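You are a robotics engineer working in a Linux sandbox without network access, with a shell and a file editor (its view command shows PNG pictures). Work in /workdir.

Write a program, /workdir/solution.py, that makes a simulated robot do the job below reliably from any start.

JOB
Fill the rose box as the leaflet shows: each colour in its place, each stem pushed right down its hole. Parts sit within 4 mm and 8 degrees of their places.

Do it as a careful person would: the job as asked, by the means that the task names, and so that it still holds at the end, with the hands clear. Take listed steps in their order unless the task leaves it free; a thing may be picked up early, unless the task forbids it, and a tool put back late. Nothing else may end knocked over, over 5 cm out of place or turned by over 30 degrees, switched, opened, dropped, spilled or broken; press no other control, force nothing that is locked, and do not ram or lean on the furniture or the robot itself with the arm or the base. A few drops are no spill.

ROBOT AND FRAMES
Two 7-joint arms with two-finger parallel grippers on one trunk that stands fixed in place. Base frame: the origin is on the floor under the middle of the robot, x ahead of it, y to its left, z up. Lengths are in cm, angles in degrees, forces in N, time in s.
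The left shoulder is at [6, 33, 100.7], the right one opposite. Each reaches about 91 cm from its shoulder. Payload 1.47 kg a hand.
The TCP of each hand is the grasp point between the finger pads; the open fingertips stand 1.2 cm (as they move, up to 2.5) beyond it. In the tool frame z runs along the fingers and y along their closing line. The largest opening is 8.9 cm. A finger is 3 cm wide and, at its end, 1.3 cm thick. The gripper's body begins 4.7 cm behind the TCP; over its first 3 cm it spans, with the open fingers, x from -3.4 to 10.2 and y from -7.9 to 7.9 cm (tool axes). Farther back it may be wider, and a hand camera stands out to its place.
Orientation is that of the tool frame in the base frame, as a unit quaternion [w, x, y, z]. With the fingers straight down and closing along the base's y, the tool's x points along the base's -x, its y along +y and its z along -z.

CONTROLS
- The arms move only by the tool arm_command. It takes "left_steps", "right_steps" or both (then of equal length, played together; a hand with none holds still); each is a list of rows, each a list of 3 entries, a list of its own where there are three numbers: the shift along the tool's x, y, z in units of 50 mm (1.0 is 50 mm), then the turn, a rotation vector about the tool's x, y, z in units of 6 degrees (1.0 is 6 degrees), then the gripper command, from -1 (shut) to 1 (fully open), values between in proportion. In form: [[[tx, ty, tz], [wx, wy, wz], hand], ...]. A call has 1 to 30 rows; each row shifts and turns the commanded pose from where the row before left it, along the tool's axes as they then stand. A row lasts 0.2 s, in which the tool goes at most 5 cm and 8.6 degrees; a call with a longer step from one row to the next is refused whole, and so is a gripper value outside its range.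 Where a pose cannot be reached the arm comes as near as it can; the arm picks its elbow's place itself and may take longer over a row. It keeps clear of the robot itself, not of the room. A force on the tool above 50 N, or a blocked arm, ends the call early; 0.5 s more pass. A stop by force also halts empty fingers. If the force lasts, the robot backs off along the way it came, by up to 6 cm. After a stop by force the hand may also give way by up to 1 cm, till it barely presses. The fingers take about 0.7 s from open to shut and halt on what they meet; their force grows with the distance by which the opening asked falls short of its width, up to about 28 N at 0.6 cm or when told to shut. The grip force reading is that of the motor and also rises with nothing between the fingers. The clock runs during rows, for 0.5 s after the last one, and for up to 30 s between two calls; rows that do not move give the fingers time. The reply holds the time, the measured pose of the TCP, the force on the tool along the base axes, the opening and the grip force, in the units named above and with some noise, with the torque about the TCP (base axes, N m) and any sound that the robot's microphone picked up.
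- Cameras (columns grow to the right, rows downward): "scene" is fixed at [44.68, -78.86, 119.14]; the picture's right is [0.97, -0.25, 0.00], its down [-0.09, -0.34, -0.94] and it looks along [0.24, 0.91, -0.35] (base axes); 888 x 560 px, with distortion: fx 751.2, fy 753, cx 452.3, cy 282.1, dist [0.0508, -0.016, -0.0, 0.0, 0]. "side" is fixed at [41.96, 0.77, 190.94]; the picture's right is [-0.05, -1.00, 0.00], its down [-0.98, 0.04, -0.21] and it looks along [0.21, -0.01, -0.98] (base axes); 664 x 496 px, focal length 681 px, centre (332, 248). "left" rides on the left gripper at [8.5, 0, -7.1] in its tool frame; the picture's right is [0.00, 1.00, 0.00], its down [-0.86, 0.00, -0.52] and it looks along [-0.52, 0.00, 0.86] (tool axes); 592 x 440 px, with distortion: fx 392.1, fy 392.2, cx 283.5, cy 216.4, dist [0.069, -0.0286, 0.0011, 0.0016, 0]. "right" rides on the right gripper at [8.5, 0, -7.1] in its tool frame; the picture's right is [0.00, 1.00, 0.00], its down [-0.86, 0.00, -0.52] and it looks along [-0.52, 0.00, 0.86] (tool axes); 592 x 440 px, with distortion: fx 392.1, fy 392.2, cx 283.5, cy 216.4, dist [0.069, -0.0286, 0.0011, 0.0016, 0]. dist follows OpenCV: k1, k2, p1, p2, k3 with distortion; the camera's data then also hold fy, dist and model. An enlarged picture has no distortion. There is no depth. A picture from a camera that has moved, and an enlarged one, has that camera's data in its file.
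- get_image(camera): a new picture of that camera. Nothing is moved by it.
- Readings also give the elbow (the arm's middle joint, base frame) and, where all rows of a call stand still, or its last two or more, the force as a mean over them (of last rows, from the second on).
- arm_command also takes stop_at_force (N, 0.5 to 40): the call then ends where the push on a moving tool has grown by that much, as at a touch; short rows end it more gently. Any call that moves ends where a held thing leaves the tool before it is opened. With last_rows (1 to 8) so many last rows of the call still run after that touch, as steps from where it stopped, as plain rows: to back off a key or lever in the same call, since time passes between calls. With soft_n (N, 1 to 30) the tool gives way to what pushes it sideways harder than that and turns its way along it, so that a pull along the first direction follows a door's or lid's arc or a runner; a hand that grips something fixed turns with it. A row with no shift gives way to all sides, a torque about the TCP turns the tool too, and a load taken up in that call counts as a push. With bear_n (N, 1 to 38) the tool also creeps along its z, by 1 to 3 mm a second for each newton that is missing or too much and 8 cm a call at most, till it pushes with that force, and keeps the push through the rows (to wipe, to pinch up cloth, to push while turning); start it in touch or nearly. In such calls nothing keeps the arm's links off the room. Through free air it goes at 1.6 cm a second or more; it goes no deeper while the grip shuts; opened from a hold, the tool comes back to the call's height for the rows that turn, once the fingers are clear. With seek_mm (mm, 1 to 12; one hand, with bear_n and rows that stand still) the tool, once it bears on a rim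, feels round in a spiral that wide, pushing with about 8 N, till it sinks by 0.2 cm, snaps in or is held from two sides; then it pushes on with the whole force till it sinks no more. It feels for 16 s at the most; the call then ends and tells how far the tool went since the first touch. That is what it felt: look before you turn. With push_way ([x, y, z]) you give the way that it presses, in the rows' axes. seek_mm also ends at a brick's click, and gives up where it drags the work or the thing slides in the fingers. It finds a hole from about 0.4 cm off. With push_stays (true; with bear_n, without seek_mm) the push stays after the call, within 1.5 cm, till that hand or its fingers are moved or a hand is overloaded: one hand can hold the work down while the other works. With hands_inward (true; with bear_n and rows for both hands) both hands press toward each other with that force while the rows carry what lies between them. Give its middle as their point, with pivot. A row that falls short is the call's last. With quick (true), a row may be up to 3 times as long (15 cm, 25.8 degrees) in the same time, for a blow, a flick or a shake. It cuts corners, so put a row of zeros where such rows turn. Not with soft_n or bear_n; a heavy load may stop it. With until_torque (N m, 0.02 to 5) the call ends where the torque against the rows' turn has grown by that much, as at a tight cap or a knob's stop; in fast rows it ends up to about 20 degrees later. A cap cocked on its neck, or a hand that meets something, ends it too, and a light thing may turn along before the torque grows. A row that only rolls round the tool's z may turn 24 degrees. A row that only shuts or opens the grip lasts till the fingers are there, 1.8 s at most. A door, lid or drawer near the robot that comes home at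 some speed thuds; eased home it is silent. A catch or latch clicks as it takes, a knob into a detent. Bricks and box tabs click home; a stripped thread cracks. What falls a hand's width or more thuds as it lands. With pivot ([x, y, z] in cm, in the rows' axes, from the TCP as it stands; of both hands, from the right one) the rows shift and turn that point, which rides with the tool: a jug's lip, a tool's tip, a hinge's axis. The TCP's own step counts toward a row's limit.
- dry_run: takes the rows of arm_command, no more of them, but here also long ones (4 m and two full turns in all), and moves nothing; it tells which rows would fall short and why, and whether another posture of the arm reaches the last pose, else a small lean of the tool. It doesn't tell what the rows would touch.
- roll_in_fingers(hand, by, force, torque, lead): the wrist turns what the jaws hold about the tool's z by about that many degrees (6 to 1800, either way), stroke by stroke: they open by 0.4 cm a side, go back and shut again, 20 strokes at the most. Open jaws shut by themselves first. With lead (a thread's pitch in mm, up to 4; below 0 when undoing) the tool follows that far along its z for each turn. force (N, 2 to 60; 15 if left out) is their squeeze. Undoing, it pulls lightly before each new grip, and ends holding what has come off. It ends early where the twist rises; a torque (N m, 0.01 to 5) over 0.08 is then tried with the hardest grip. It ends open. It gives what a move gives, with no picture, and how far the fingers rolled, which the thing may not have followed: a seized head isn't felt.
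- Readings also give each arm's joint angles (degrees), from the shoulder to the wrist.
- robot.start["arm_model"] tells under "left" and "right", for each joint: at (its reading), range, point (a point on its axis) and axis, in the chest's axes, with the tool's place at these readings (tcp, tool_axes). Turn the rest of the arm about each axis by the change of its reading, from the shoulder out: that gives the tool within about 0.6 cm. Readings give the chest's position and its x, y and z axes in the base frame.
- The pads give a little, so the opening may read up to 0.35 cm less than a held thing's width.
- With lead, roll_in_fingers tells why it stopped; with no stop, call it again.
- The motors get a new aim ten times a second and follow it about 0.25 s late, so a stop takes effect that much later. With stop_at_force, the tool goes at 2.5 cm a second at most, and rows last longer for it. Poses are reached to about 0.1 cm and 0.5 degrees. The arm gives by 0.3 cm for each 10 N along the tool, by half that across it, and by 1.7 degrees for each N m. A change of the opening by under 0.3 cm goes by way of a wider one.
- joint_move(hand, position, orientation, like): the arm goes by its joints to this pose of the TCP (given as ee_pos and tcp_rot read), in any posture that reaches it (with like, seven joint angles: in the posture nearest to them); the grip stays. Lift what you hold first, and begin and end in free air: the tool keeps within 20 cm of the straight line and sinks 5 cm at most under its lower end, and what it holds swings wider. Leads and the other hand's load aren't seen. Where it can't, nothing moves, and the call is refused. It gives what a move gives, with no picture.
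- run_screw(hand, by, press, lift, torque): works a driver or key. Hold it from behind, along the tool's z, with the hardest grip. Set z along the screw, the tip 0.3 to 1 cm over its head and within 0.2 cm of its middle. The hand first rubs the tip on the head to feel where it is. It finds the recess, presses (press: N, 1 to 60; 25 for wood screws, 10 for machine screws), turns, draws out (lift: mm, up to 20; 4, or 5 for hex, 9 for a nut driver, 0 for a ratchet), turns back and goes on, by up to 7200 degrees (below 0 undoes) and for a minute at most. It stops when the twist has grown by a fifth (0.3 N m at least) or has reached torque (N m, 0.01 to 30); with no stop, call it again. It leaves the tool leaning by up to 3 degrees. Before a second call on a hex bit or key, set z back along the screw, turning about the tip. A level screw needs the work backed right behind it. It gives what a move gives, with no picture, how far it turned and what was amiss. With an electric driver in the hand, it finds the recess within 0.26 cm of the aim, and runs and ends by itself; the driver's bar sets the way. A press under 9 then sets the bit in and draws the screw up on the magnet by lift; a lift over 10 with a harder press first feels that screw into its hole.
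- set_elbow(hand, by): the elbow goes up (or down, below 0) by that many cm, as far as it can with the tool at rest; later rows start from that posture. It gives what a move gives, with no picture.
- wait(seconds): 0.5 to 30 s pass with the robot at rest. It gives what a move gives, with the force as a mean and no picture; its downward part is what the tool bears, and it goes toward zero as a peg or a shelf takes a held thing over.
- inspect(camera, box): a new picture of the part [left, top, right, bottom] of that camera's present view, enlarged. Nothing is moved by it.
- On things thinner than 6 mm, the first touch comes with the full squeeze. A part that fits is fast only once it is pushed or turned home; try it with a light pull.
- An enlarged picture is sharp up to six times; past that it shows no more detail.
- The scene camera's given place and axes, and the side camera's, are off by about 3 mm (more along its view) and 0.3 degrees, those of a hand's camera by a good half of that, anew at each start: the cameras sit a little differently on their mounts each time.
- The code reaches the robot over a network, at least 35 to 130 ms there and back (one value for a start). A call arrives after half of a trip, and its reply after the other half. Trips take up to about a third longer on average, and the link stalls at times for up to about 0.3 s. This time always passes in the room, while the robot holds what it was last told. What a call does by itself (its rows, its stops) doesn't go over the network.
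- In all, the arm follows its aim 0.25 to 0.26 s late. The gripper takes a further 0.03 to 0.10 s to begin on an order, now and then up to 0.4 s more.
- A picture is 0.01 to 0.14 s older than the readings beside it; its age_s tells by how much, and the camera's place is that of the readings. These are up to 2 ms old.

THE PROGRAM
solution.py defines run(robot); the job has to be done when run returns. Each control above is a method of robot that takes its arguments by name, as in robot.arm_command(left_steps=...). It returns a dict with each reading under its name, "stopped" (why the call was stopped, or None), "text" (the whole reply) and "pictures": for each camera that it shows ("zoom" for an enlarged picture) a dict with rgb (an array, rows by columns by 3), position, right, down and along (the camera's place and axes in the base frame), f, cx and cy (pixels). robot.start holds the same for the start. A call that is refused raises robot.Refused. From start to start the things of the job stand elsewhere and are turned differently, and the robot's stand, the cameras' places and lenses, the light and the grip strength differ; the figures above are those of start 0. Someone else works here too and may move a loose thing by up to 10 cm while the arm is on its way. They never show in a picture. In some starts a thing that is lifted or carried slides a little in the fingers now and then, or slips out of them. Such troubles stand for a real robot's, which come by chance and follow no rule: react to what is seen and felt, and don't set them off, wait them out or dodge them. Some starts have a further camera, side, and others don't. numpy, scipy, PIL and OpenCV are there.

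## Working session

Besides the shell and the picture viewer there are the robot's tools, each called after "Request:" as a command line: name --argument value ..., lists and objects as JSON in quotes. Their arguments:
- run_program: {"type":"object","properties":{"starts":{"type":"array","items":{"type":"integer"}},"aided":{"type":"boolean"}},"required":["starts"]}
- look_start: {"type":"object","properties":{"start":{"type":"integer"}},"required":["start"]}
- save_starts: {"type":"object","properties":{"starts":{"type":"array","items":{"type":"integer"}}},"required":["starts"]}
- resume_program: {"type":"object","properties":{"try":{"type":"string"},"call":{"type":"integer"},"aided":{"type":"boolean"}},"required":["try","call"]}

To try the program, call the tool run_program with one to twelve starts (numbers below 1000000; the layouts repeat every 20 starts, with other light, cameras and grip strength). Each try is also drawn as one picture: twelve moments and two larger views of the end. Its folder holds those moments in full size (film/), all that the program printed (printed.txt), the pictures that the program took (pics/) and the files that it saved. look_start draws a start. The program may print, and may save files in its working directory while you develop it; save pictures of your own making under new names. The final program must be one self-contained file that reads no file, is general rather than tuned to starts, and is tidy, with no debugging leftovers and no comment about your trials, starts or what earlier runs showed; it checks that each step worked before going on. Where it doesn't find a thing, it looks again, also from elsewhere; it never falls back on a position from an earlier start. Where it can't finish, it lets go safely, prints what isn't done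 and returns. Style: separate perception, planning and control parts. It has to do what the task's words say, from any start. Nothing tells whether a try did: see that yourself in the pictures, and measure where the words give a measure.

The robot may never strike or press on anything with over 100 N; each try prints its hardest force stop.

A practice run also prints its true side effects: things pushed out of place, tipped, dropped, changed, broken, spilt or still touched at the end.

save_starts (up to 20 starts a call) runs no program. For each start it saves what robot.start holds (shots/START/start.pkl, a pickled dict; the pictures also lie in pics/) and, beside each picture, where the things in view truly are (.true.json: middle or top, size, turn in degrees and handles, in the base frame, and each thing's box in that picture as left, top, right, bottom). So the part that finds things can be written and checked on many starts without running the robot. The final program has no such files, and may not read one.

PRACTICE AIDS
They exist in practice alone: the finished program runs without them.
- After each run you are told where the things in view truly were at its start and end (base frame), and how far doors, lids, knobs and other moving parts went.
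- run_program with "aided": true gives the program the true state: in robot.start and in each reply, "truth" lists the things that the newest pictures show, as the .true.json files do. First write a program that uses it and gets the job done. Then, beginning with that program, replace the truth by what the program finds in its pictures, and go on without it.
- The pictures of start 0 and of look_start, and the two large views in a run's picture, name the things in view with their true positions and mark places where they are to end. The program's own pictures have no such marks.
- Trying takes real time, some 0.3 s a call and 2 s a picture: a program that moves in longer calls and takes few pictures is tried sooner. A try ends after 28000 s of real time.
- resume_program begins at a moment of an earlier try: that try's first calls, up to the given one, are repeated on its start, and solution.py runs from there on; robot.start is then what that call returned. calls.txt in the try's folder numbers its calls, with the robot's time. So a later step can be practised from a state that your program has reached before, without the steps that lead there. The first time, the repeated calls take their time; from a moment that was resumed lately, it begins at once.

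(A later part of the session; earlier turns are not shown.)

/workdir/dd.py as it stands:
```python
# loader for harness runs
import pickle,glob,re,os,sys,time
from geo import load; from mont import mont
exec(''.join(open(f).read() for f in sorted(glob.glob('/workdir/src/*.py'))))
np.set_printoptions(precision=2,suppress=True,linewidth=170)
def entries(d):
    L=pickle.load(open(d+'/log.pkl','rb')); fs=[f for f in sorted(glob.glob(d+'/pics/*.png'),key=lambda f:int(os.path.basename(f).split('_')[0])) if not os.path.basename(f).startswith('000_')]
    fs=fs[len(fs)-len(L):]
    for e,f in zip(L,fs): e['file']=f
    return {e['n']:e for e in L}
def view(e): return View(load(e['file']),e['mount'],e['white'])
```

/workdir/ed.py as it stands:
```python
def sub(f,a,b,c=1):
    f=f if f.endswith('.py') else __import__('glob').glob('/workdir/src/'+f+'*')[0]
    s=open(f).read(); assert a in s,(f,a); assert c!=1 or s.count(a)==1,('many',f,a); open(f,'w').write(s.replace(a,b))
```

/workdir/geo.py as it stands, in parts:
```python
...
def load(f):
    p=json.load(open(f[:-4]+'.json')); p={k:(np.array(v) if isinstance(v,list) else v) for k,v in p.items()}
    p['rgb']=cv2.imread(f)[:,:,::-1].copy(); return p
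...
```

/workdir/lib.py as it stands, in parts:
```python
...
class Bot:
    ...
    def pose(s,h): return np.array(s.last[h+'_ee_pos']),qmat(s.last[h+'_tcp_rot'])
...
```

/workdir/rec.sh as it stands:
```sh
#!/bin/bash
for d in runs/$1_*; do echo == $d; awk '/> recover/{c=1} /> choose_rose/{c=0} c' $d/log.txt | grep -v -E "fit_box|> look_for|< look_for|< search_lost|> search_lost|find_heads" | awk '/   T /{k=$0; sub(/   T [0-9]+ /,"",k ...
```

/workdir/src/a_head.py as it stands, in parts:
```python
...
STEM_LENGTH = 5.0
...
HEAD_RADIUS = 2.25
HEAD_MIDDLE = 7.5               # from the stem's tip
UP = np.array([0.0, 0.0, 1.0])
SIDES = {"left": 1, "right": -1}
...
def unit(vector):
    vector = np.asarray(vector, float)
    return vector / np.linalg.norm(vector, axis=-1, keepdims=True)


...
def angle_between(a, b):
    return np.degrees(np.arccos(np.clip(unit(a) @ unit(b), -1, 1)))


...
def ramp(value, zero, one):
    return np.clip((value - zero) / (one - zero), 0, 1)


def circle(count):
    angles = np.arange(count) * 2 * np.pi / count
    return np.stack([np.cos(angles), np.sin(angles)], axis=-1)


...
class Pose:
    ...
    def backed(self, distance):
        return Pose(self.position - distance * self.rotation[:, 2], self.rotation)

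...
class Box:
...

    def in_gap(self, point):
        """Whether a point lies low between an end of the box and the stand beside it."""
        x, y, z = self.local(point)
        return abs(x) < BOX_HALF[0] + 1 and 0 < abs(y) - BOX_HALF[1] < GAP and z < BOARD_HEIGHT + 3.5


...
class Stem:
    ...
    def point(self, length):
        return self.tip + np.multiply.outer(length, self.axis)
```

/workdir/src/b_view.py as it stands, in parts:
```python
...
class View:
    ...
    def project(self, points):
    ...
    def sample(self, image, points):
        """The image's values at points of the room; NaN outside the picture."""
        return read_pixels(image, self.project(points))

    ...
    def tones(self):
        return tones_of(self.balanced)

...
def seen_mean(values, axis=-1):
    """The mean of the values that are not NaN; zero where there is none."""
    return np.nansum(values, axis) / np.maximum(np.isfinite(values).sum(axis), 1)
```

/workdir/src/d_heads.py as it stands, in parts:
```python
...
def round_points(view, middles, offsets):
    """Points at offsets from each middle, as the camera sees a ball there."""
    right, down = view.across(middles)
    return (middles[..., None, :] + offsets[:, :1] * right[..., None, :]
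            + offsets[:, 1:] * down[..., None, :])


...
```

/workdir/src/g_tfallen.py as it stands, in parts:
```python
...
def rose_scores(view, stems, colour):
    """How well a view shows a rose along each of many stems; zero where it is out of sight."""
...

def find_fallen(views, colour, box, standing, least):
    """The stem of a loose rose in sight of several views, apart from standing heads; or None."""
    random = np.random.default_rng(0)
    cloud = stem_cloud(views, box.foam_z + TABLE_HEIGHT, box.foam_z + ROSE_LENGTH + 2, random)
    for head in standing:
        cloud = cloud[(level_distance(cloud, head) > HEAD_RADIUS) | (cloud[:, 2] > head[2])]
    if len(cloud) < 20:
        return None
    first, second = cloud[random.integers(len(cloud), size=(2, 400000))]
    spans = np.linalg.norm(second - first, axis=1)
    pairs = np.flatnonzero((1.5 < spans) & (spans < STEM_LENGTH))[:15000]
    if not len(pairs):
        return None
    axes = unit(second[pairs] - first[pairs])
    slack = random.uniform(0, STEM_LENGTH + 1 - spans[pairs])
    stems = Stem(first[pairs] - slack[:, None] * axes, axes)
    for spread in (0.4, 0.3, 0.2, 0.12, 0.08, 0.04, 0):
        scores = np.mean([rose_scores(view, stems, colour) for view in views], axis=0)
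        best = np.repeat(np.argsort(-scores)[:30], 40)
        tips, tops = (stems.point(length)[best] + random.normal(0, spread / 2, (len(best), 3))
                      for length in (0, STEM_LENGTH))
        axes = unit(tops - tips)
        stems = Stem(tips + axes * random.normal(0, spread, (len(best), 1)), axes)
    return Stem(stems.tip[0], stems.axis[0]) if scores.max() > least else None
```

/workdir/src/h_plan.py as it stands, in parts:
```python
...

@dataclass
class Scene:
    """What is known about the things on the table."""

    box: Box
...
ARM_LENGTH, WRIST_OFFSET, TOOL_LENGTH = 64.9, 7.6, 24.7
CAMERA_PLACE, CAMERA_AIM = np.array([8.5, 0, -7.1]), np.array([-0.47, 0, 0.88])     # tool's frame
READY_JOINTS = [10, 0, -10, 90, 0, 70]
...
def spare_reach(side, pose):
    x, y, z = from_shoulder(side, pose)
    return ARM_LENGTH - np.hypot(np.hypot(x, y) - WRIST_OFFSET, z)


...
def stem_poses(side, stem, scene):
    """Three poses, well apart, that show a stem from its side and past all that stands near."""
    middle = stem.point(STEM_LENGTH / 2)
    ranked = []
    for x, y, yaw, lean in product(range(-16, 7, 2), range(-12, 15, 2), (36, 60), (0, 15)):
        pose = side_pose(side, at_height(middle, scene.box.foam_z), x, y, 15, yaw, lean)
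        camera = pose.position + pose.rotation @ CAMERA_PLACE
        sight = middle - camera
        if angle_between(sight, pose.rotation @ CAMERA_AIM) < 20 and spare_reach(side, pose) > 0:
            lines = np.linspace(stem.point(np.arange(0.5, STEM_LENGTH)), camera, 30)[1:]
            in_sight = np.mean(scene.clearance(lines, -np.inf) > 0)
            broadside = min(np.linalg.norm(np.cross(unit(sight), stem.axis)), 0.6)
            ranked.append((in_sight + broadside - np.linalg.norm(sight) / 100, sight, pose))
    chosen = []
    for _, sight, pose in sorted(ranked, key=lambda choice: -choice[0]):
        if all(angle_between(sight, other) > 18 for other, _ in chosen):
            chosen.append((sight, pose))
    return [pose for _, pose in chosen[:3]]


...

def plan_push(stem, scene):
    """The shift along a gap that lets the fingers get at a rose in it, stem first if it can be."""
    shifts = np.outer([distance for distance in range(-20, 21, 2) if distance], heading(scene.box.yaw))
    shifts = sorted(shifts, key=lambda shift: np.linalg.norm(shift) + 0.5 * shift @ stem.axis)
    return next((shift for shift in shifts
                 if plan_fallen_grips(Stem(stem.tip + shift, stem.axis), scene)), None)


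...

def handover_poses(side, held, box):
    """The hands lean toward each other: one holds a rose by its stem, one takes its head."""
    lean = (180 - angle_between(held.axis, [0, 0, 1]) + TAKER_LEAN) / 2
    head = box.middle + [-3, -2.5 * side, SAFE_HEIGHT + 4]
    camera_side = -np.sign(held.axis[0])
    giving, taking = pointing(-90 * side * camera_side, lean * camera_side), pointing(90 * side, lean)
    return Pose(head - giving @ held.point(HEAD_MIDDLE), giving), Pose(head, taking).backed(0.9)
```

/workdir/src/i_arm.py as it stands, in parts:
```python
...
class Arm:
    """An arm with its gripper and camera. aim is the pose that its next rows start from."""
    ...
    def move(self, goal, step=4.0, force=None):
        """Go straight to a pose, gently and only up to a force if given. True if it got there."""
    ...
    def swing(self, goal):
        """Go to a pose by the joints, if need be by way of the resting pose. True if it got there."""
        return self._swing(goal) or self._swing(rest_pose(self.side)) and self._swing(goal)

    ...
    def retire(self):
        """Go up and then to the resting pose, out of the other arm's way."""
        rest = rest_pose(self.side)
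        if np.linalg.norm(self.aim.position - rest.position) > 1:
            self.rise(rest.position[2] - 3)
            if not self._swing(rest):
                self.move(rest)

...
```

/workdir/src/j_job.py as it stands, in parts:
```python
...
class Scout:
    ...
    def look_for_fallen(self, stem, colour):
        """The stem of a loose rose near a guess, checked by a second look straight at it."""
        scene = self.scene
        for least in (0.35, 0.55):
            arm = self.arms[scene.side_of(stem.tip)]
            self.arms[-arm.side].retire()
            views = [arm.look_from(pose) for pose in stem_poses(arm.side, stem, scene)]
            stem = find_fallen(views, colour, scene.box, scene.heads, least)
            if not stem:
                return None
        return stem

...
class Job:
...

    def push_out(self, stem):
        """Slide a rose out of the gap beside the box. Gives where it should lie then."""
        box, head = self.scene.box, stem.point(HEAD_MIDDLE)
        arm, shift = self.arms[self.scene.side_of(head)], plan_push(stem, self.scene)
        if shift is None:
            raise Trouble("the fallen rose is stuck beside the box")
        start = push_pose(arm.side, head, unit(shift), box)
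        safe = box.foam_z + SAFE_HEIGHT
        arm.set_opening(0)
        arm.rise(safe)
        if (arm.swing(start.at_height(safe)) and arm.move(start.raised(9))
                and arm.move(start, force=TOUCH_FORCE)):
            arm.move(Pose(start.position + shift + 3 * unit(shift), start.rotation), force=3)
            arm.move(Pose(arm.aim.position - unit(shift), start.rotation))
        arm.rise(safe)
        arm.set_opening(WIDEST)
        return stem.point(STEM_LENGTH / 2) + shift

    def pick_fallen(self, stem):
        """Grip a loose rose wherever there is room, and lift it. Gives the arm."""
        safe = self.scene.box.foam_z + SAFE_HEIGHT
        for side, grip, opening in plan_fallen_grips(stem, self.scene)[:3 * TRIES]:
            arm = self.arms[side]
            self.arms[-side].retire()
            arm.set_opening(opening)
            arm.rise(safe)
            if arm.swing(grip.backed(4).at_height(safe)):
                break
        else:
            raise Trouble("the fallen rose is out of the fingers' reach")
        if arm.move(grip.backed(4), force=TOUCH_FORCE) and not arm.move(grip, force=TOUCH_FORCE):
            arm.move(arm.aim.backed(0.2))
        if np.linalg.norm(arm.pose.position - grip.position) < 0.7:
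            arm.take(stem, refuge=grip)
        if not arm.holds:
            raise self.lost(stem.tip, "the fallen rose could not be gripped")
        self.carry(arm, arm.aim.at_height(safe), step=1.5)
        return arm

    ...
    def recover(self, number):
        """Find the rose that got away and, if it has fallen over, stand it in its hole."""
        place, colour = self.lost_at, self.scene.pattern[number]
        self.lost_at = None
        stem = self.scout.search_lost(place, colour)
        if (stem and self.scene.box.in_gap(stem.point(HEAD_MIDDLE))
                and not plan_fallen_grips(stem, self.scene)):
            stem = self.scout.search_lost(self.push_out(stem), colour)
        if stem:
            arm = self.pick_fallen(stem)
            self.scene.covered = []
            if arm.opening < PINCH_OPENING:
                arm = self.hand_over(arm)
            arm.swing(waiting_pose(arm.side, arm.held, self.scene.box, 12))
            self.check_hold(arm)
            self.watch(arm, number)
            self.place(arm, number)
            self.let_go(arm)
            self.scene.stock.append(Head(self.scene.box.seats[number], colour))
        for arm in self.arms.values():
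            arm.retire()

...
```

Request:
run_program --starts '[6,9,4]' --aided true

```text
start 6: the program ran to its end; ended at 518 s after 347 calls; force stops 0; side effects: none; picture: runs/021_start6/film.png
truly, at the start (base frame, cm): rose box middle [64.8, 0.2, 78.3], turned -90.0 degrees; red rose middle [60.8, -27.3, 79.7], turned -90.0 degrees; pink rose middle [60.8, 20.2, 79.7], turned -90.0 degrees; white rose middle [68.8, 20.2, 79.7], turned -90.0 degrees; pink rose middle [68.8, -19.8, 79.7], turned -90.0 degrees; pink rose middle [68.8, 27.7, 79.7], turned -90.0 degrees; white rose middle [60.8, -19.8, 79.7], turned -90.0 degrees; pink rose middle [68.8, -27.3, 79.7], turned -90.0 degrees; red rose middle [60.8, 27.7, 79.7], turned -90.0 degrees
truly, at the end (base frame, cm): rose box middle [64.8, 0.2, 78.3], turned -90.0 degrees; red rose middle [60.8, -27.3, 79.7], turned -90.0 degrees; pink rose middle [68.0, 3.4, 80.5], turned -89.0 degrees; white rose middle [68.1, -3.0, 80.5], turned -90.0 degrees; pink rose middle [68.8, -19.8, 79.7], turned -90.0 degrees; pink rose middle [68.8, 27.7, 79.7], turned -90.0 degrees; white rose middle [60.5, -15.6, 76.6], turned -97.0 degrees; pink rose middle [68.8, -27.3, 79.7], turned -90.0 degrees; red rose middle [68.0, 9.8, 80.5], turned 29.0 degrees; rose box project board middle [64.8, 0.2, 74.4], turned -90.0 degrees; flower stand middle [64.8, -23.6, 77.5], turned -90.0 degrees; flower stand middle [64.8, 23.9, 77.5], turned -90.0 degrees; rose box leaflet middle [101.2, -6.8, 87.3], turned -93.0 degrees
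gap 1 -1 7.4
1 True
gap 0 1 -5.9
0 True
gap 2 1 -7.3
Hole 3: the fallen rose is out of the fingers' reach.
2 True

start 9: the program ran to its end; ended at 147 s after 108 calls; force stops 0; side effects: none; picture: runs/021_start9/film.png
truly, at the start (base frame, cm): rose box middle [70.5, 0.1, 78.3], turned -94.0 degrees; red rose middle [64.8, -27.1, 79.7], turned -94.0 degrees; pink rose middle [67.8, 20.3, 79.7], turned -94.0 degrees; white rose middle [75.8, 19.8, 79.7], turned -94.0 degrees; pink rose middle [73.2, -20.2, 79.7], turned -94.0 degrees; pink rose middle [76.3, 27.2, 79.7], turned -94.0 degrees; white rose middle [65.2, -19.6, 79.7], turned -94.0 degrees; pink rose middle [72.7, -27.6, 79.7], turned -94.0 degrees; red rose middle [68.3, 27.8, 79.7], turned -94.0 degrees; flower stand middle [72.0, 23.8, 77.5], turned -94.0 degrees
truly, at the end (base frame, cm): rose box middle [70.5, 0.1, 78.3], turned -94.0 degrees; red rose middle [64.8, -27.1, 79.7], turned -94.0 degrees; pink rose middle [74.3, 15.7, 79.3], turned -51.0 degrees; white rose middle [75.8, 19.8, 79.7], turned -94.0 degrees; pink rose middle [73.2, -20.2, 79.7], turned -94.0 degrees; pink rose middle [73.9, 3.0, 80.5], turned -93.0 degrees; white rose middle [65.2, -19.6, 79.7], turned -94.0 degrees; pink rose middle [72.7, -27.6, 79.7], turned -94.0 degrees; red rose middle [68.3, 27.8, 79.7], turned -94.0 degrees; rose box project board middle [70.5, 0.1, 74.4], turned -94.0 degrees; flower stand middle [72.0, 23.8, 77.5], turned -94.0 degrees; flower stand middle [69.0, -23.6, 77.5], turned -94.0 degrees; rose box leaflet middle [99.6, 12.9, 87.3], turned -99.0 degrees
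gap 1 1 -7.0
Hole 2: the fallen rose is out of the fingers' reach.
1 True

start 4: the program ran to its end; ended at 379 s after 276 calls; force stops 0; side effects: none; picture: runs/021_start4/film.png
truly, at the start (base frame, cm): rose box middle [67.4, -1.1, 78.3], turned -90.0 degrees; red rose middle [63.3, -28.6, 79.7], turned -90.0 degrees; pink rose middle [63.5, 18.9, 79.7], turned -90.0 degrees; white rose middle [71.5, 18.9, 79.7], turned -90.0 degrees; pink rose middle [71.3, -21.1, 79.7], turned -90.0 degrees; pink rose middle [71.5, 26.4, 79.7], turned -90.0 degrees; white rose middle [63.3, -21.1, 79.7], turned -90.0 degrees; pink rose middle [71.3, -28.6, 79.7], turned -90.0 degrees; red rose middle [63.5, 26.4, 79.7], turned -90.0 degrees; flower stand middle [67.5, 22.7, 77.5], turned -90.0 degrees; rose box project board middle [67.4, -1.1, 74.4], turned -90.0 degrees
truly, at the end (base frame, cm): rose box middle [67.4, -1.1, 78.3], turned -90.0 degrees; red rose middle [63.3, -28.6, 79.7], turned -90.0 degrees; pink rose middle [75.9, 14.6, 79.3], turned -35.0 degrees; white rose middle [71.4, 19.0, 79.7], turned -90.0 degrees; pink rose middle [71.3, -21.1, 79.7], turned -90.0 degrees; pink rose middle [70.7, 2.1, 80.5], turned -90.0 degrees; white rose middle [63.3, -21.1, 79.7], turned -90.0 degrees; pink rose middle [71.3, -28.6, 79.7], turned -90.0 degrees; red rose middle [63.5, 26.4, 79.7], turned -90.0 degrees; rose box project board middle [67.4, -1.1, 74.4], turned -90.0 degrees; flower stand middle [67.5, 22.7, 77.5], turned -90.0 degrees; flower stand middle [67.3, -24.8, 77.5], turned -90.0 degrees; rose box leaflet middle [102.0, -0.1, 87.3], turned -90.0 degrees
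gap 1 1 -5.6
1 True
```

```bash
cd /workdir && ./rec.sh 021
```

```text
== runs/021_start4
> recover [1]
   T 42 [('p', [70.9, 14.8, 79.3], -46.0, 180)]
   ff 42 None
> count_all []
   ff 58 Stem[73.3  14.07 78.1 ][11.9 -8.6]z-0.97
   ff 64 Stem[70.8  14.77 83.42][-2.1 -0. ]z-1.00
> push_out [Stem[70.8  14.77 83.42][-2.1 -0. ]z-1.00]
   ~ plan_push [Stem[70.8  14.77 83.42][-2.1 -0. ]z-1.00] -> [ 6.   -0.03  0.  ]
69 l arm_c 97.6 [67.82, 7.72, 95.91] F [0.5, -0.6, -0.3] op 0.0 15.4 j 171.9 
70 l arm_c 99.0 [67.92, 7.7, 99.92] F [-0.9, -0.1, -0.1] op 0.0 15.9 j 170.8 
71 l joint 100.9 [65.58, 14.83, 99.9] F [-0.1, -0.1, -0.7] op 0.0 15.4 j [18.9, 21.6, -1.3, 86.1, -2.6, 62.6, 108.3] 
72 l arm_c 102.4 [65.53, 14.91, 88.12] F [-0.7, 0.6, -0.2] op 0.0 15.4 j 109.1 
73 l arm_c 107.0 [65.65, 14.81, 79.03] F [0.5, -0.3, 0.1] op 0.0 15.2 j 109.6 
74 l arm_c 110.5 [72.07, 14.71, 79.03] F [-0.4, 0.1, 2.5] op 0.0 15.0 j 107.1 FORCE
75 l arm_c 111.4 [71.01, 14.84, 78.98] F [0.7, -0.5, -0.6] op 0.0 15.8 j 107.3 
76 l arm_c 114.4 [71.03, 14.67, 99.91] F [0.6, 0.1, -0.2] op 0.0 15.3 j 106.2 
77 l arm_c 115.8 [71.03, 14.67, 99.91] F [0.1, 0.1, 0.3] op 8.86 0.0 j 106.2 
< push_out [76.71 14.74 80.92]
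   T 79 [('p', [75.9, 14.6, 79.3], -35.0, 180)]
   ff 79 Stem[75.85 14.57 83.29][-0.9  0.6]z-1.00
   ff 85 None
> count_all []
   ff 101 Stem[75.89 14.32 83.12][-1.   3.5]z-1.00
   ff 107 None
   ff 113 Stem[74.19 15.77 81.63][ 14.8 -19.2]z-0.91
   ff 119 None
   ff 125 None
   ff 131 None
   ff 139 None
   ff 147 None
   ff 155 None
   ff 163 Stem[72.82 15.18 79.72][ 48.3 -14.6]z-0.48
   ff 169 None
   ff 177 None
   ff 185 None
   ff 193 Stem[70.51 18.68 80.46][41.1 35.3]z-0.32
   ff 201 None
   ff 207 None
   ff 215 None
   ff 223 None
   ff 231 None
   ff 237 None
   ff 243 None
   ff 249 None
== runs/021_start6
> recover [1]
   T 42 [('p', [62.6, 16.1, 79.3], -119.0, 180)]
   ff 42 None
> count_all []
   ff 58 None
   ff 66 Stem[63.75 20.33 81.15][-14.6 -54.9]z-0.14
   ff 74 Stem[62.85 15.78 83.47][-2.8  4. ]z-1.00
< pick_fallen left
< hand_over right
   T 102 [('p', [68.2, 3.2, 87.2], -73.0, 5)]
   T 105 [('p', [68.2, 3.2, 87.1], -73.0, 5)]
> recover [0]
   T 148 [('r', [69.5, 16.2, 79.3], -107.0, 180)]
   ff 148 Stem[69.71 15.92 83.35][-1.4  1.7]z-1.00
   ff 154 Stem[69.77 15.94 83.41][-2.  1.]z-1.00
> push_out [Stem[69.77 15.94 83.41][-2.  1.]z-1.00]
   ~ plan_push [Stem[69.77 15.94 83.41][-2.  1.]z-1.00] -> [4. 0. 0.]
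159 l arm_c 238.7 [53.93, 24.07, 96.22] F [-0.3, 0.3, 0.0] op 0.0 23.0 j 116.5 
160 l arm_c 239.9 [53.73, 24.13, 100.11] F [0.4, 0.0, 0.3] op 0.0 22.5 j 117.1 
161 l joint 241.5 [64.61, 16.09, 100.03] F [-0.7, 0.0, 0.4] op 0.0 23.1 j [17.2, 19.0, 0.0, 89.7, -3.4, 62.0, 108.4] 
162 l arm_c 242.8 [64.5, 16.14, 87.86] F [0.3, 0.0, -0.3] op 0.0 22.7 j 109.5 
163 l arm_c 247.2 [64.53, 16.05, 79.03] F [0.6, 0.2, -0.2] op 0.0 23.1 j 110.3 
164 l arm_c 250.6 [70.37, 16.01, 79.11] F [-0.4, -1.0, 1.8] op 0.0 22.9 j 107.8 FORCE
165 l arm_c 251.5 [69.41, 16.18, 79.08] F [0.3, -0.5, 0.7] op 0.0 23.2 j 107.9 
166 l arm_c 254.5 [69.18, 16.1, 100.07] F [0.8, -0.3, -0.1] op 0.0 22.5 j 106.3 
167 l arm_c 255.9 [69.18, 16.1, 100.07] F [0.1, -0.3, 0.1] op 8.88 0.2 j 106.3 
< push_out [73.68 15.98 80.91]
   T 169 [('r', [74.0, 16.1, 79.3], -101.0, 180)]
   ff 169 Stem[74.05 15.95 83.54][-0.6  0.7]z-1.00
   ff 175 Stem[74.07 15.87 83.38][-0.6  1.8]z-1.00
< pick_fallen left
< hand_over right
> recover [2]
   T 249 [('w', [61.0, -15.8, 76.6], -96.0, 83)]
   ff 249 None
> count_all []
   ff 266 None
   ff 274 None
   ff 282 Stem[ 56.82 -15.84  75.2 ][53.8 -0.5]z0.35
   ff 288 Stem[ 56.52 -15.98  76.  ][56.2  0.7]z0.20
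> push_out [Stem[ 56.52 -15.98  76.  ][56.2  0.7]z0.20]
   ~ plan_push [Stem[ 56.52 -15.98  76.  ][56.2  0.7]z0.20] -> [-4.  0. -0.]
293 r arm_c 443.2 [57.37, -9.73, 96.09] F [-0.5, -0.1, 0.2] op 0.0 21.9 j 172.3 
294 r arm_c 444.4 [57.18, -9.71, 100.01] F [0.0, 0.0, 1.0] op 0.0 22.5 j 171.9 
295 r joint 446.4 [67.97, -15.83, 100.11] F [-0.5, -0.6, 1.1] op 0.0 21.9 j [16.8, 26.1, -0.6, 79.2, -2.6, 65.1, 107.2] 
296 r arm_c 447.8 [68.08, -15.95, 89.54] F [-0.1, 0.2, 0.5] op 0.0 21.9 j 107.9 
297 r arm_c 452.1 [67.98, -15.92, 80.56] F [-0.1, -0.5, 0.1] op 0.0 22.4 j 108.4 
298 r arm_c 454.1 [65.4, -15.96, 80.74] F [-0.3, -0.1, -0.5] op 0.0 22.6 j 109.3 FORCE
299 r arm_c 455.1 [66.41, -15.99, 80.63] F [-0.2, 0.5, 0.0] op 0.0 21.6 j 108.9 
300 r arm_c 457.9 [66.57, -15.8, 100.11] F [0.2, -0.3, 0.2] op 0.0 22.4 j 107.4 
301 r arm_c 459.2 [66.58, -15.81, 100.12] F [-0.4, -0.2, 0.3] op 8.87 0.0 j 107.4 
< push_out [ 54.97 -15.95  76.49]
   T 303 [('w', [60.5, -15.6, 76.6], -96.0, 83)]
   ff 303 Stem[ 56.09 -16.    76.17][57.   4.2]z0.08
   ff 309 Stem[ 56.08 -15.93  75.91][55.6  1.8]z0.24
<! pick_fallen Trouble("the fallen rose is out of the fingers' reach")
== runs/021_start9
> recover [1]
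   T 41 [('p', [74.3, 15.7, 79.3], -51.0, 180)]
   ff 41 None
> count_all []
   ff 57 Stem[74.69 15.57 83.19][ 0.  -0.2]z-1.00
   ff 63 Stem[74.41 15.53 83.63][-3.3  1.9]z-1.00
> push_out [Stem[74.41 15.53 83.63][-3.3  1.9]z-1.00]
   ~ plan_push [Stem[74.41 15.53 83.63][-3.3  1.9]z-1.00] -> [-3.99  0.26 -0.  ]
68 l arm_c 95.3 [62.82, 25.52, 96.06] F [-0.7, -0.1, 0.4] op 0.0 22.7 j 147.6 
69 l arm_c 96.7 [62.78, 25.61, 100.05] F [0.0, 0.1, 1.0] op 0.0 22.5 j 147.6 
70 REFUSED joint_move it found no way there; nothing moved
71 l joint 98.0 [50.0, 29.98, 103.0] F [0.0, 0.3, 0.5] op 0.0 22.9 j [-20.6, -16.2, 17.4, 125.7, 18.8, 61.0, 121.8] 
72 REFUSED joint_move it found no way there; nothing moved
73 l arm_c 99.8 [50.01, 30.02, 102.97] F [-0.4, 0.1, -0.3] op 8.88 0.1 j 121.8 
< push_out [70.27 15.87 81.13]
   ff 75 Stem[74.32 15.52 83.56][-0.6  1.5]z-1.00
   ff 81 Stem[74.37 15.53 83.6 ][-3.   2.5]z-1.00
<! pick_fallen Trouble("the fallen rose is out of the fingers' reach")
```

```bash
cd /workdir && grep -E "find_heads" runs/021_start4/log.txt | tail -5 | cut -c1-200; python3 - <<'E'
from dd import *
ims=[]
for d,ns,st,c in (('021_start4',(85,87,89),Stem(np.array([75.85,14.57,83.5]),unit([0,0,-1.])),'pink'),('021_start4',(42,44,46),Stem(np.array([70.8,14.77,83.5]),unit([0,0,-1.])),'pink'),('021_start6',(266,268,270),Stem(np.array([56.5,-15.98,76.]),unit([1,0,.12])),'white')):
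    E_=entries('runs/'+d)
    for n in ns:
        v=view(E_[n]); im=np.clip(v.rgb*1.5,0,255).astype(np.uint8).copy()
        for l in (0,5,7.5):
            p=v.project(st.point(l))
            if np.isfinite(p).all(): cv2.circle(im,tuple(int(x) for x in p),3,(255,0,255),1)
        sc=rose_scores(v,Stem(st.tip[None],st.axis[None]),c)
        cv2.putText(im,'%d %.2f'%(n,sc[0]),(5,25),0,.8,(255,0,0),2)
        ims.append(cv2.resize(im,None,fx=.75,fy=.75,interpolation=cv2.INTER_AREA))
im=np.vstack([np.hstack(ims[i:i+3]) for i in (0,3,6)])
cv2.imwrite('pics/m1.png',cv2.cvtColor(im,cv2.COLOR_RGB2BGR))
E
```

```text
   ~ find_heads [View#55] -> [red[ 63.28 -28.78  82.61]:1.00 pink[ 71.2  -21.22  82.61]:1.00 pink[ 71.23 -28.8   82.61]:1.00 white[ 63.22 -21.11  82.61]:0.90]
   ~ find_heads [View#93] -> [red[63.62 26.39 82.61]:1.00 pink[71.52 26.31 82.61]:1.00 white[71.35 18.81 82.61]:0.87]
   ~ find_heads [View#98] -> [red[ 63.33 -28.8   82.61]:1.00 pink[ 71.23 -28.79  82.61]:1.00 pink[ 71.2  -21.23  82.61]:1.00 white[ 63.25 -21.16  82.61]:0.96]
   ~ find_heads [View#258] -> [pink[71.51 26.34 82.61]:1.00]
   ~ find_heads [View#276] -> [pink[70.68  2.06 83.41]:0.96]
```

View /workdir/pics/m1.png

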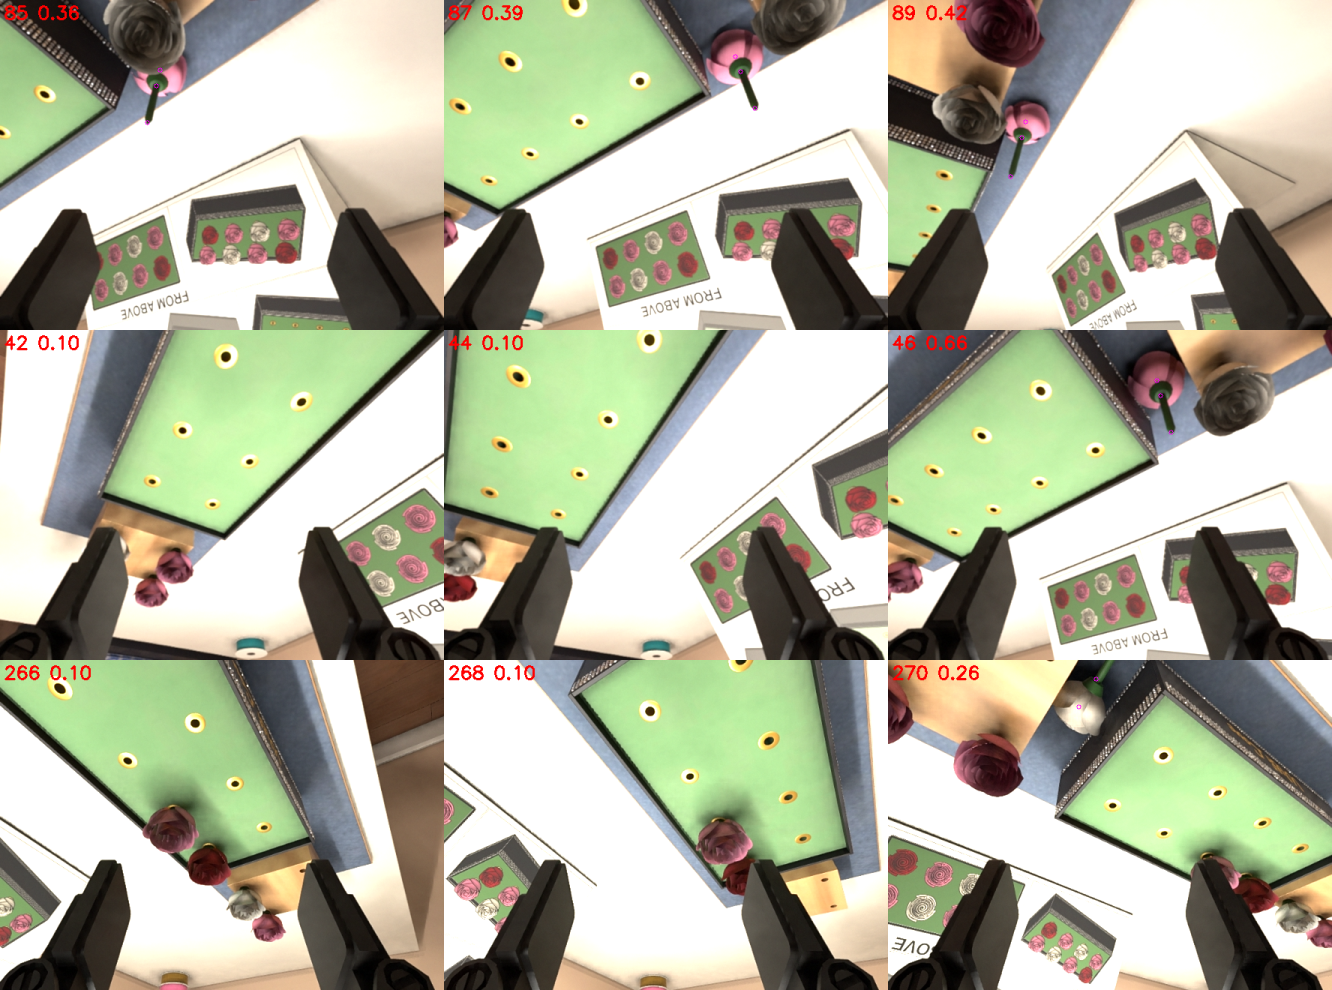

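```bash
cd /workdir && cat > t23.py <<'E'
from dd import *
import re
D=[]
for d in sorted(glob.glob('runs/01[56]_*')+glob.glob('runs/02[01]_*')):
    E_=entries(d); colour=None
    for l in open(d+'/log.txt'):
        m=re.match(r'> look_for_fallen .* (\w+)\]',l)
        if m: colour=m.group(1); k=0
        if '~ find_fallen' in l:
            ns=[int(x) for x in re.findall(r'View#(\d+)',l)]
            if len(ns)<3: continue
            roses={}
            for n in ns:
                for t in E_[n]['truth'] or []:
                    if t['name'].endswith('rose'): roses[tuple(t['centre'])]=t
            D.append(dict(d=d,es=[{a:b for a,b in E_[n].items() if a!='truth'} for n in ns],colour=colour,k=k,roses=list(roses.values()))); k+=1
pickle.dump(D,open('fallen.pkl','wb')); print(len(D))
E
python3 t23.py; cat > t24.py <<'E'
from dd import *
from multiprocessing import Pool
D=pickle.load(open('fallen.pkl','rb'))
src=open('src/g_tfallen.py').read().replace("return Stem(stems.tip[0], stems.axis[0]) if scores.max() > least else None","return Stem(stems.tip[0], stems.axis[0]),scores.max()")
exec(src)
if len(sys.argv)>2: exec(open(sys.argv[2]).read())
def one(c):
    vs=[view(e) for e in c['es']]; box=Box(*c['es'][0]['box'])
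    standing=[np.array(t['centre'])+3*UP for t in c['roses'] if t['tilt']<4]
    r=find_fallen(vs,c['colour'],box,standing,0)
    fallen=[np.array(t['centre']) for t in c['roses'] if t['tilt']>20]
    inview=max([sum(np.isfinite(v.sample(v.light,f[None])[0]) for v in vs) for f in fallen],default=0)
    if not r: return c['d'],c['es'][0]['n'],c['k'],inview,99,0
    return c['d'],c['es'][0]['n'],c['k'],inview,min([np.linalg.norm(r[0].point(4.5)-f) for f in fallen],default=99),r[1]
with Pool(2) as p: R=p.map(one,D,4)
pickle.dump(R,open(sys.argv[1],'wb'))
for k in (0,1):
    print('look',k,'true',np.sort([r[5] for r in R if r[2]==k and r[4]<1]).round(2))
    print('   near',np.sort([r[5] for r in R if r[2]==k and 1<=r[4]<5]).round(2))
    print('   false',np.sort([r[5] for r in R if r[2]==k and r[4]>=5]).round(2)[::-1][:20],sum(r[2]==k and r[4]>=5 for r in R))
E
time OMP_NUM_THREADS=1 python3 t24.py r0.pkl 2>&1 | grep -v -i warn; python3 - <<'E'
import os; os.chdir('/workdir')
from dd import *
E_=entries('runs/021_start4'); v=view(E_[87]); st=Stem(np.array([75.85,14.57,83.5]),unit([0,0,-1.]))
p=v.project(st.point(1.5)).round().astype(int)
print(v.rgb[p[1],p[0]-6:p[0]+7].T); print(v.tones[p[1],p[0]-6:p[0]+7].T)
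E
```

```text
226
look 0 true [0.3  0.3  0.31 0.36 0.42 0.43 0.45 0.45 0.46 0.48 0.49 0.51 0.51 0.52 0.52 0.52 0.53 0.54 0.57 0.64 0.65 0.66 0.66 0.69 0.69 0.69 0.7  0.71 0.71 0.71 0.72 0.72 0.73
 0.73 0.73 0.75 0.75 0.76 0.77 0.77 0.79 0.8  0.81 0.81 0.86 0.86 0.87 0.88 0.88 0.88 0.88 0.94]
   near [0.25 0.29 0.3  0.3  0.3  0.31 0.36 0.38 0.4  0.54 0.6 ]
   false [0.63 0.63 0.6  0.57 0.54 0.54 0.52 0.51 0.5  0.49 0.48 0.47 0.47 0.46 0.46 0.46 0.46 0.46 0.45 0.44] 73
look 1 true [0.26 0.39 0.41 0.42 0.42 0.43 0.44 0.44 0.44 0.46 0.46 0.46 0.47 0.47 0.48 0.5  0.53 0.54 0.58 0.65 0.69 0.7  0.71 0.71 0.71 0.71 0.71 0.72 0.72 0.72 0.72 0.72 0.74
 0.75 0.75 0.75 0.77 0.78 0.79 0.8  0.81 0.81 0.82 0.82 0.82 0.82 0.84 0.84 0.86 0.86 0.86 0.87 0.87 0.9  0.9  0.91]
   near [0.32 0.33 0.34 0.53 0.79 0.83]
   false [0.46 0.41 0.41 0.4  0.4  0.39 0.39 0.39 0.38 0.37 0.36 0.36 0.35 0.35 0.34 0.32 0.31 0.29 0.29 0.28] 28
[[211 150  77  35  28  27  28  28  29  28  30  30  51]
 [205 148  78  38  32  32  32  31  33  32  32  31  50]
 [191 133  63  23  17  15  15  14  16  16  18  18  38]]
[[-0.02 -0.06 -0.16 -0.38 -0.64 -0.77 -0.81 -0.81 -0.77 -0.71 -0.59 -0.39 -0.16]
 [-0.03 -0.01  0.04  0.16  0.3   0.38  0.43  0.46  0.43  0.39  0.34  0.24  0.08]
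 [-0.1  -0.39 -0.89 -1.46 -1.79 -1.87 -1.88 -1.88 -1.86 -1.86 -1.85 -1.67 -1.15]]
real	4m32.307s
user	8m41.339s
sys	0m8.523s
```

```bash
cd /workdir && cat > v1.py <<'E'
def rose_scores(view, stems, colour):
    """How well a view shows a rose along each of many stems; zero where it is out of sight."""
    heads = stems.point(HEAD_MIDDLE)
    sides = unit(np.cross(stems.axis, heads - view.position))
    greens = np.clip(-view.tones[..., 0], 0, 1.3)

    def green(lengths, offset=0.0):
        points = stems.point(np.array(lengths)) + offset * sides
        sight = unit(points - view.position)
        hidden = ((np.linalg.norm(np.cross(heads - points, sight), axis=-1) < 0.85 * HEAD_RADIUS)
                  & (np.sum((heads - points) * sight, axis=-1) < 0))
        return np.where(hidden, np.nan, view.sample(greens, points))

    lengths = np.linspace(0.4, STEM_LENGTH - 0.4, 12)
    inside = (green(lengths, -0.12) + green(lengths, 0.12)) / 2
    ridge = inside - np.fmax(green(lengths, -0.5), green(lengths, 0.5))
    stem = np.nan_to_num(ramp(ridge, 0.05, 0.55) * ramp(inside, 0.35, 0.65), nan=0.2).mean(axis=0)
    calyx = np.minimum(*(green([STEM_LENGTH + 0.3, STEM_LENGTH + 0.6], offset) for offset in (-0.45, 0.45)))
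    calyx = np.nan_to_num(ramp(calyx, 0.45, 0.9), nan=0.4).mean(axis=0)
    past_tip = seen_mean(ramp(green([-0.3, -0.7]), 0.4, 1.2), axis=0)
    magenta = view.sample(view.tones, round_points(view, heads, 1.7 * circle(12)))[..., 0]
    petals = np.abs(magenta + 0.1) < 0.35 if colour == "white" else magenta > 0.15
    return stem * (0.4 + 0.3 * calyx + 0.3 * petals.mean(axis=-1) - 0.15 * past_tip)
E
time OMP_NUM_THREADS=1 python3 t24.py r1.pkl v1.py 2>&1 | grep -v -i -E "warn|return vector"
```

```text
look 0 true [0.37 0.42 0.43 0.53 0.55 0.56 0.57 0.61 0.63 0.63 0.63 0.65 0.67 0.67 0.67 0.68 0.69 0.69 0.69 0.7  0.7  0.7  0.71 0.71 0.72 0.74 0.74 0.77 0.77 0.79 0.8  0.81 0.82
 0.82 0.83 0.84 0.86 0.86 0.86 0.89 0.89 0.92 0.93 0.93 0.93 0.94 0.94 0.95 0.95 0.98]
   near [0.26 0.36 0.37 0.37 0.38 0.39 0.4  0.49 0.52 0.53 0.56 0.57 0.58 0.58 0.59 0.59 0.63 0.64 0.7 ]
   false [0.7  0.59 0.59 0.58 0.57 0.55 0.54 0.54 0.52 0.51 0.45 0.44 0.44 0.44 0.43 0.43 0.43 0.43 0.42 0.42] 67
look 1 true [0.32 0.34 0.55 0.56 0.57 0.57 0.59 0.6  0.6  0.6  0.61 0.62 0.62 0.65 0.65 0.66 0.67 0.67 0.67 0.67 0.67 0.67 0.67 0.69 0.69 0.72 0.74 0.74 0.76 0.77 0.78 0.79 0.81
 0.82 0.82 0.82 0.82 0.84 0.85 0.85 0.85 0.85 0.86 0.86 0.87 0.87 0.89 0.89 0.9  0.9  0.92 0.92 0.92 0.93 0.98 0.98]
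   near [0.38 0.54 0.56 0.75 0.82 0.88 0.89]
   false [0.6  0.47 0.44 0.43 0.42 0.42 0.42 0.4  0.37 0.37 0.36 0.35 0.35 0.33 0.3  0.3  0.29 0.28 0.28 0.28] 27
real	5m9.228s
user	9m39.617s
sys	0m9.437s
```

```bash
cd /workdir && python3 - <<'E'
from ed import sub
import re
def cut(f,a,b):
    s=open(f).read(); i=s.index(a); j=s.index(b,i); open(f,'w').write(s[:i]+s[j:])
cut('src/h_plan.py','def plan_push(','def handover_poses(')
cut('src/j_job.py','    def push_out(','    def pick_fallen(')
cut('src/j_job.py','        if (stem and self.scene.box.in_gap','        if stem:\n            arm = self.pick_fallen')
cut('src/a_head.py','\n    def in_gap(','\n\n@dataclass\nclass Head')
s=open('src/g_tfallen.py').read(); i=s.index('def rose_scores('); j=s.index('\n\ndef find_fallen(')
s=s[:i]+'''def rose_scores(view, stems, colour):
    """How well a view shows a rose along each of many stems; little where it is out of sight."""
    heads = stems.point(HEAD_MIDDLE)
    sides = unit(np.cross(stems.axis, heads - view.position))
    greens = np.clip(-view.tones[..., 0], 0, 1.3)

    def green(lengths, offset=0.0):
        points = stems.point(np.array(lengths)) + offset * sides
        sight = unit(points - view.position)
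        hidden = ((np.linalg.norm(np.cross(heads - points, sight), axis=-1) < 0.85 * HEAD_RADIUS)
                  & (np.sum((heads - points) * sight, axis=-1) < 0))
        return np.where(hidden, np.nan, view.sample(greens, points))

    lengths = np.linspace(0.4, STEM_LENGTH - 0.4, 12)
    inside = (green(lengths, -0.12) + green(lengths, 0.12)) / 2
    ridge = inside - np.fmax(green(lengths, -0.5), green(lengths, 0.5))
    stem = np.nan_to_num(ramp(ridge, 0.05, 0.55) * ramp(inside, 0.35, 0.65), nan=0.2).mean(axis=0)
    under_head = [STEM_LENGTH + 0.3, STEM_LENGTH + 0.6]
    calyx = np.minimum(green(under_head, -0.45), green(under_head, 0.45))
    calyx = np.nan_to_num(ramp(calyx, 0.45, 0.9), nan=0.4).mean(axis=0)
    past_tip = seen_mean(ramp(green([-0.3, -0.7]), 0.4, 1.2), axis=0)
    magenta = view.sample(view.tones, round_points(view, heads, 1.7 * circle(12)))[..., 0]
    petals = np.abs(magenta + 0.1) < 0.35 if colour == "white" else magenta > 0.15
    return stem * (0.4 + 0.3 * calyx + 0.3 * petals.mean(axis=-1) - 0.15 * past_tip)
'''+s[j:]
open('src/g_tfallen.py','w').write(s)
sub('j_','for least in (0.35, 0.55):','for least in (0.36, 0.5):')
sub('h_','''        if angle_between(sight, pose.rotation @ CAMERA_AIM) < 20 and spare_reach(side, pose) > 0:''','''        off_centre = angle_between(sight, pose.rotation @ CAMERA_AIM)
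        if off_centre < 20 and spare_reach(side, pose) > 0:''')
sub('h_','''            ranked.append((in_sight + broadside - np.linalg.norm(sight) / 100, sight, pose))''','''            merit = in_sight + broadside - (np.linalg.norm(sight) + off_centre) / 100
            ranked.append((merit, sight, pose))''')
sub('h_','np.array([-0.47, 0, 0.88])','np.array([-0.52, 0, 0.86])')
E
cat > x4.py <<'E'

def run(robot):
    arms = {side: Arm(robot, hand) for hand, side in SIDES.items()}
    for a in arms.values(): a.retire()
    f=open('log.txt','w')
    for k,(bx,ang,flip) in enumerate(product((64.8,70.5),(6,16,26),(1,-1))):
        side=1 if k%3 else -1
        box=Box(np.array([bx,0,81.]),0)
        arm=arms[side]; taker=arms[-side]
        ax=np.array([-flip*np.sin(np.radians(ang)),0,np.cos(np.radians(ang))])
        held=Stem(np.array([0,0,1.7])-2.1*ax,ax)
        giving,taking=handover_poses(side,held,box)
        res=[arm.swing(giving)]
        if res[-1]:
            res.append(arm.move(giving)); j=robot.wait(seconds=.5)[arm.hand+'_joint angles']
            res.append(taker.swing(taking.backed(9)))
            if res[-1]: res+= [taker.move(taking.backed(5)),taker.move(taking,force=5),np.round(taker.pose.position-taking.position,1),j,arm.move(giving.backed(9)),round(arm.pose.position[2])]
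        print(side,bx,ang,flip,res,file=f,flush=True)
        arm.retire(); taker.retire()
E
./build.sh x4.py
```

```text
1506 solution.py
```

Request:
run_program --starts '[6]' --aided true

```text
start 6: the program ran to its end; ended at 245 s after 111 calls; force stops 0; side effects: none; picture: runs/022_start6/film.png
truly, at the start (base frame, cm): rose box middle [64.8, 0.2, 78.3], turned -90.0 degrees; red rose middle [60.8, -27.3, 79.7], turned -90.0 degrees; pink rose middle [60.8, 20.2, 79.7], turned -90.0 degrees; white rose middle [68.8, 20.2, 79.7], turned -90.0 degrees; pink rose middle [68.8, -19.8, 79.7], turned -90.0 degrees; pink rose middle [68.8, 27.7, 79.7], turned -90.0 degrees; white rose middle [60.8, -19.8, 79.7], turned -90.0 degrees; pink rose middle [68.8, -27.3, 79.7], turned -90.0 degrees; red rose middle [60.8, 27.7, 79.7], turned -90.0 degrees
truly, at the end (base frame, cm): rose box middle [64.8, 0.2, 78.3], turned -90.0 degrees; red rose middle [60.8, -27.3, 79.7], turned -90.0 degrees; pink rose middle [60.8, 20.2, 79.7], turned -90.0 degrees; white rose middle [68.8, 20.2, 79.7], turned -90.0 degrees; pink rose middle [68.8, -19.8, 79.7], turned -90.0 degrees; pink rose middle [68.8, 27.7, 79.7], turned -90.0 degrees; white rose middle [60.8, -19.8, 79.7], turned -90.0 degrees; pink rose middle [68.8, -27.3, 79.7], turned -90.0 degrees; red rose middle [60.8, 27.7, 79.7], turned -90.0 degrees; flower stand middle [64.8, 23.9, 77.5], turned -90.0 degrees; flower stand middle [64.8, -23.6, 77.5], turned -90.0 degrees; rose box project board middle [64.8, 0.2, 74.4], turned -90.0 degrees
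```

```bash
cd /workdir && cat runs/022_start6/log.txt
```

```text
-1 64.8 6 1 [True, True, True, True, True, array([ 0.1,  0. , -0. ]), [-46.5, 65.4, 72.7, 102.6, 55.4, 51.7, 52.5], True, 100]
1 64.8 6 -1 [True, True, True, True, True, array([0.1, 0. , 0.1]), [-19.0, 38.4, 29.3, 100.6, 88.6, 81.9, -136.3], True, 100]
1 64.8 16 1 [True, True, True, True, True, array([ 0. ,  0.1, -0. ]), [-15.9, 35.4, 25.5, 100.6, 87.4, 80.4, 46.1], True, 101]
-1 64.8 16 -1 [True, True, True, True, True, array([-0.1, -0.1, -0.2]), [-15.4, 35.3, 24.8, 100.6, 87.7, 80.7, -134.0], True, 101]
1 64.8 26 1 [True, True, True, True, True, array([-0.1, -0.1,  0. ]), [-25.5, 37.0, 38.9, 101.0, 78.7, 70.5, 49.1], True, 101]
1 64.8 26 -1 [True, True, True, True, True, array([-0.1,  0.1, -0.1]), [-13.9, 33.1, 23.6, 100.6, 85.4, 77.7, -131.7], True, 101]
-1 70.5 6 1 [True, True, True, True, True, array([ 0. ,  0.1, -0.1]), [-25.6, 53.5, 44.5, 85.4, 74.6, 71.6, 51.4], True, 100]
1 70.5 6 -1 [True, True, True, True, True, array([-0.2,  0. , -0. ]), [-15.5, 48.1, 28.1, 84.8, 85.4, 80.8, -129.9], True, 100]
1 70.5 16 1 [True, True, True, True, True, array([ 0., -0.,  0.]), [-32.1, 58.1, 56.9, 86.0, 60.5, 61.5, 57.2], True, 101]
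-1 70.5 16 -1 [True, True, True, True, True, array([-0., -0., -0.]), [-14.3, 45.9, 26.7, 84.8, 82.8, 78.2, -127.6], True, 101]
1 70.5 26 1 [True, True, True, True, True, array([-0. ,  0.1,  0.1]), [-23.4, 48.5, 41.7, 85.6, 70.0, 67.6, 56.5], True, 102]
1 70.5 26 -1 [True, True, True, True, True, array([-0. , -0. , -0.1]), [-12.9, 43.7, 25.3, 84.9, 80.2, 75.7, -125.6], True, 101]
```

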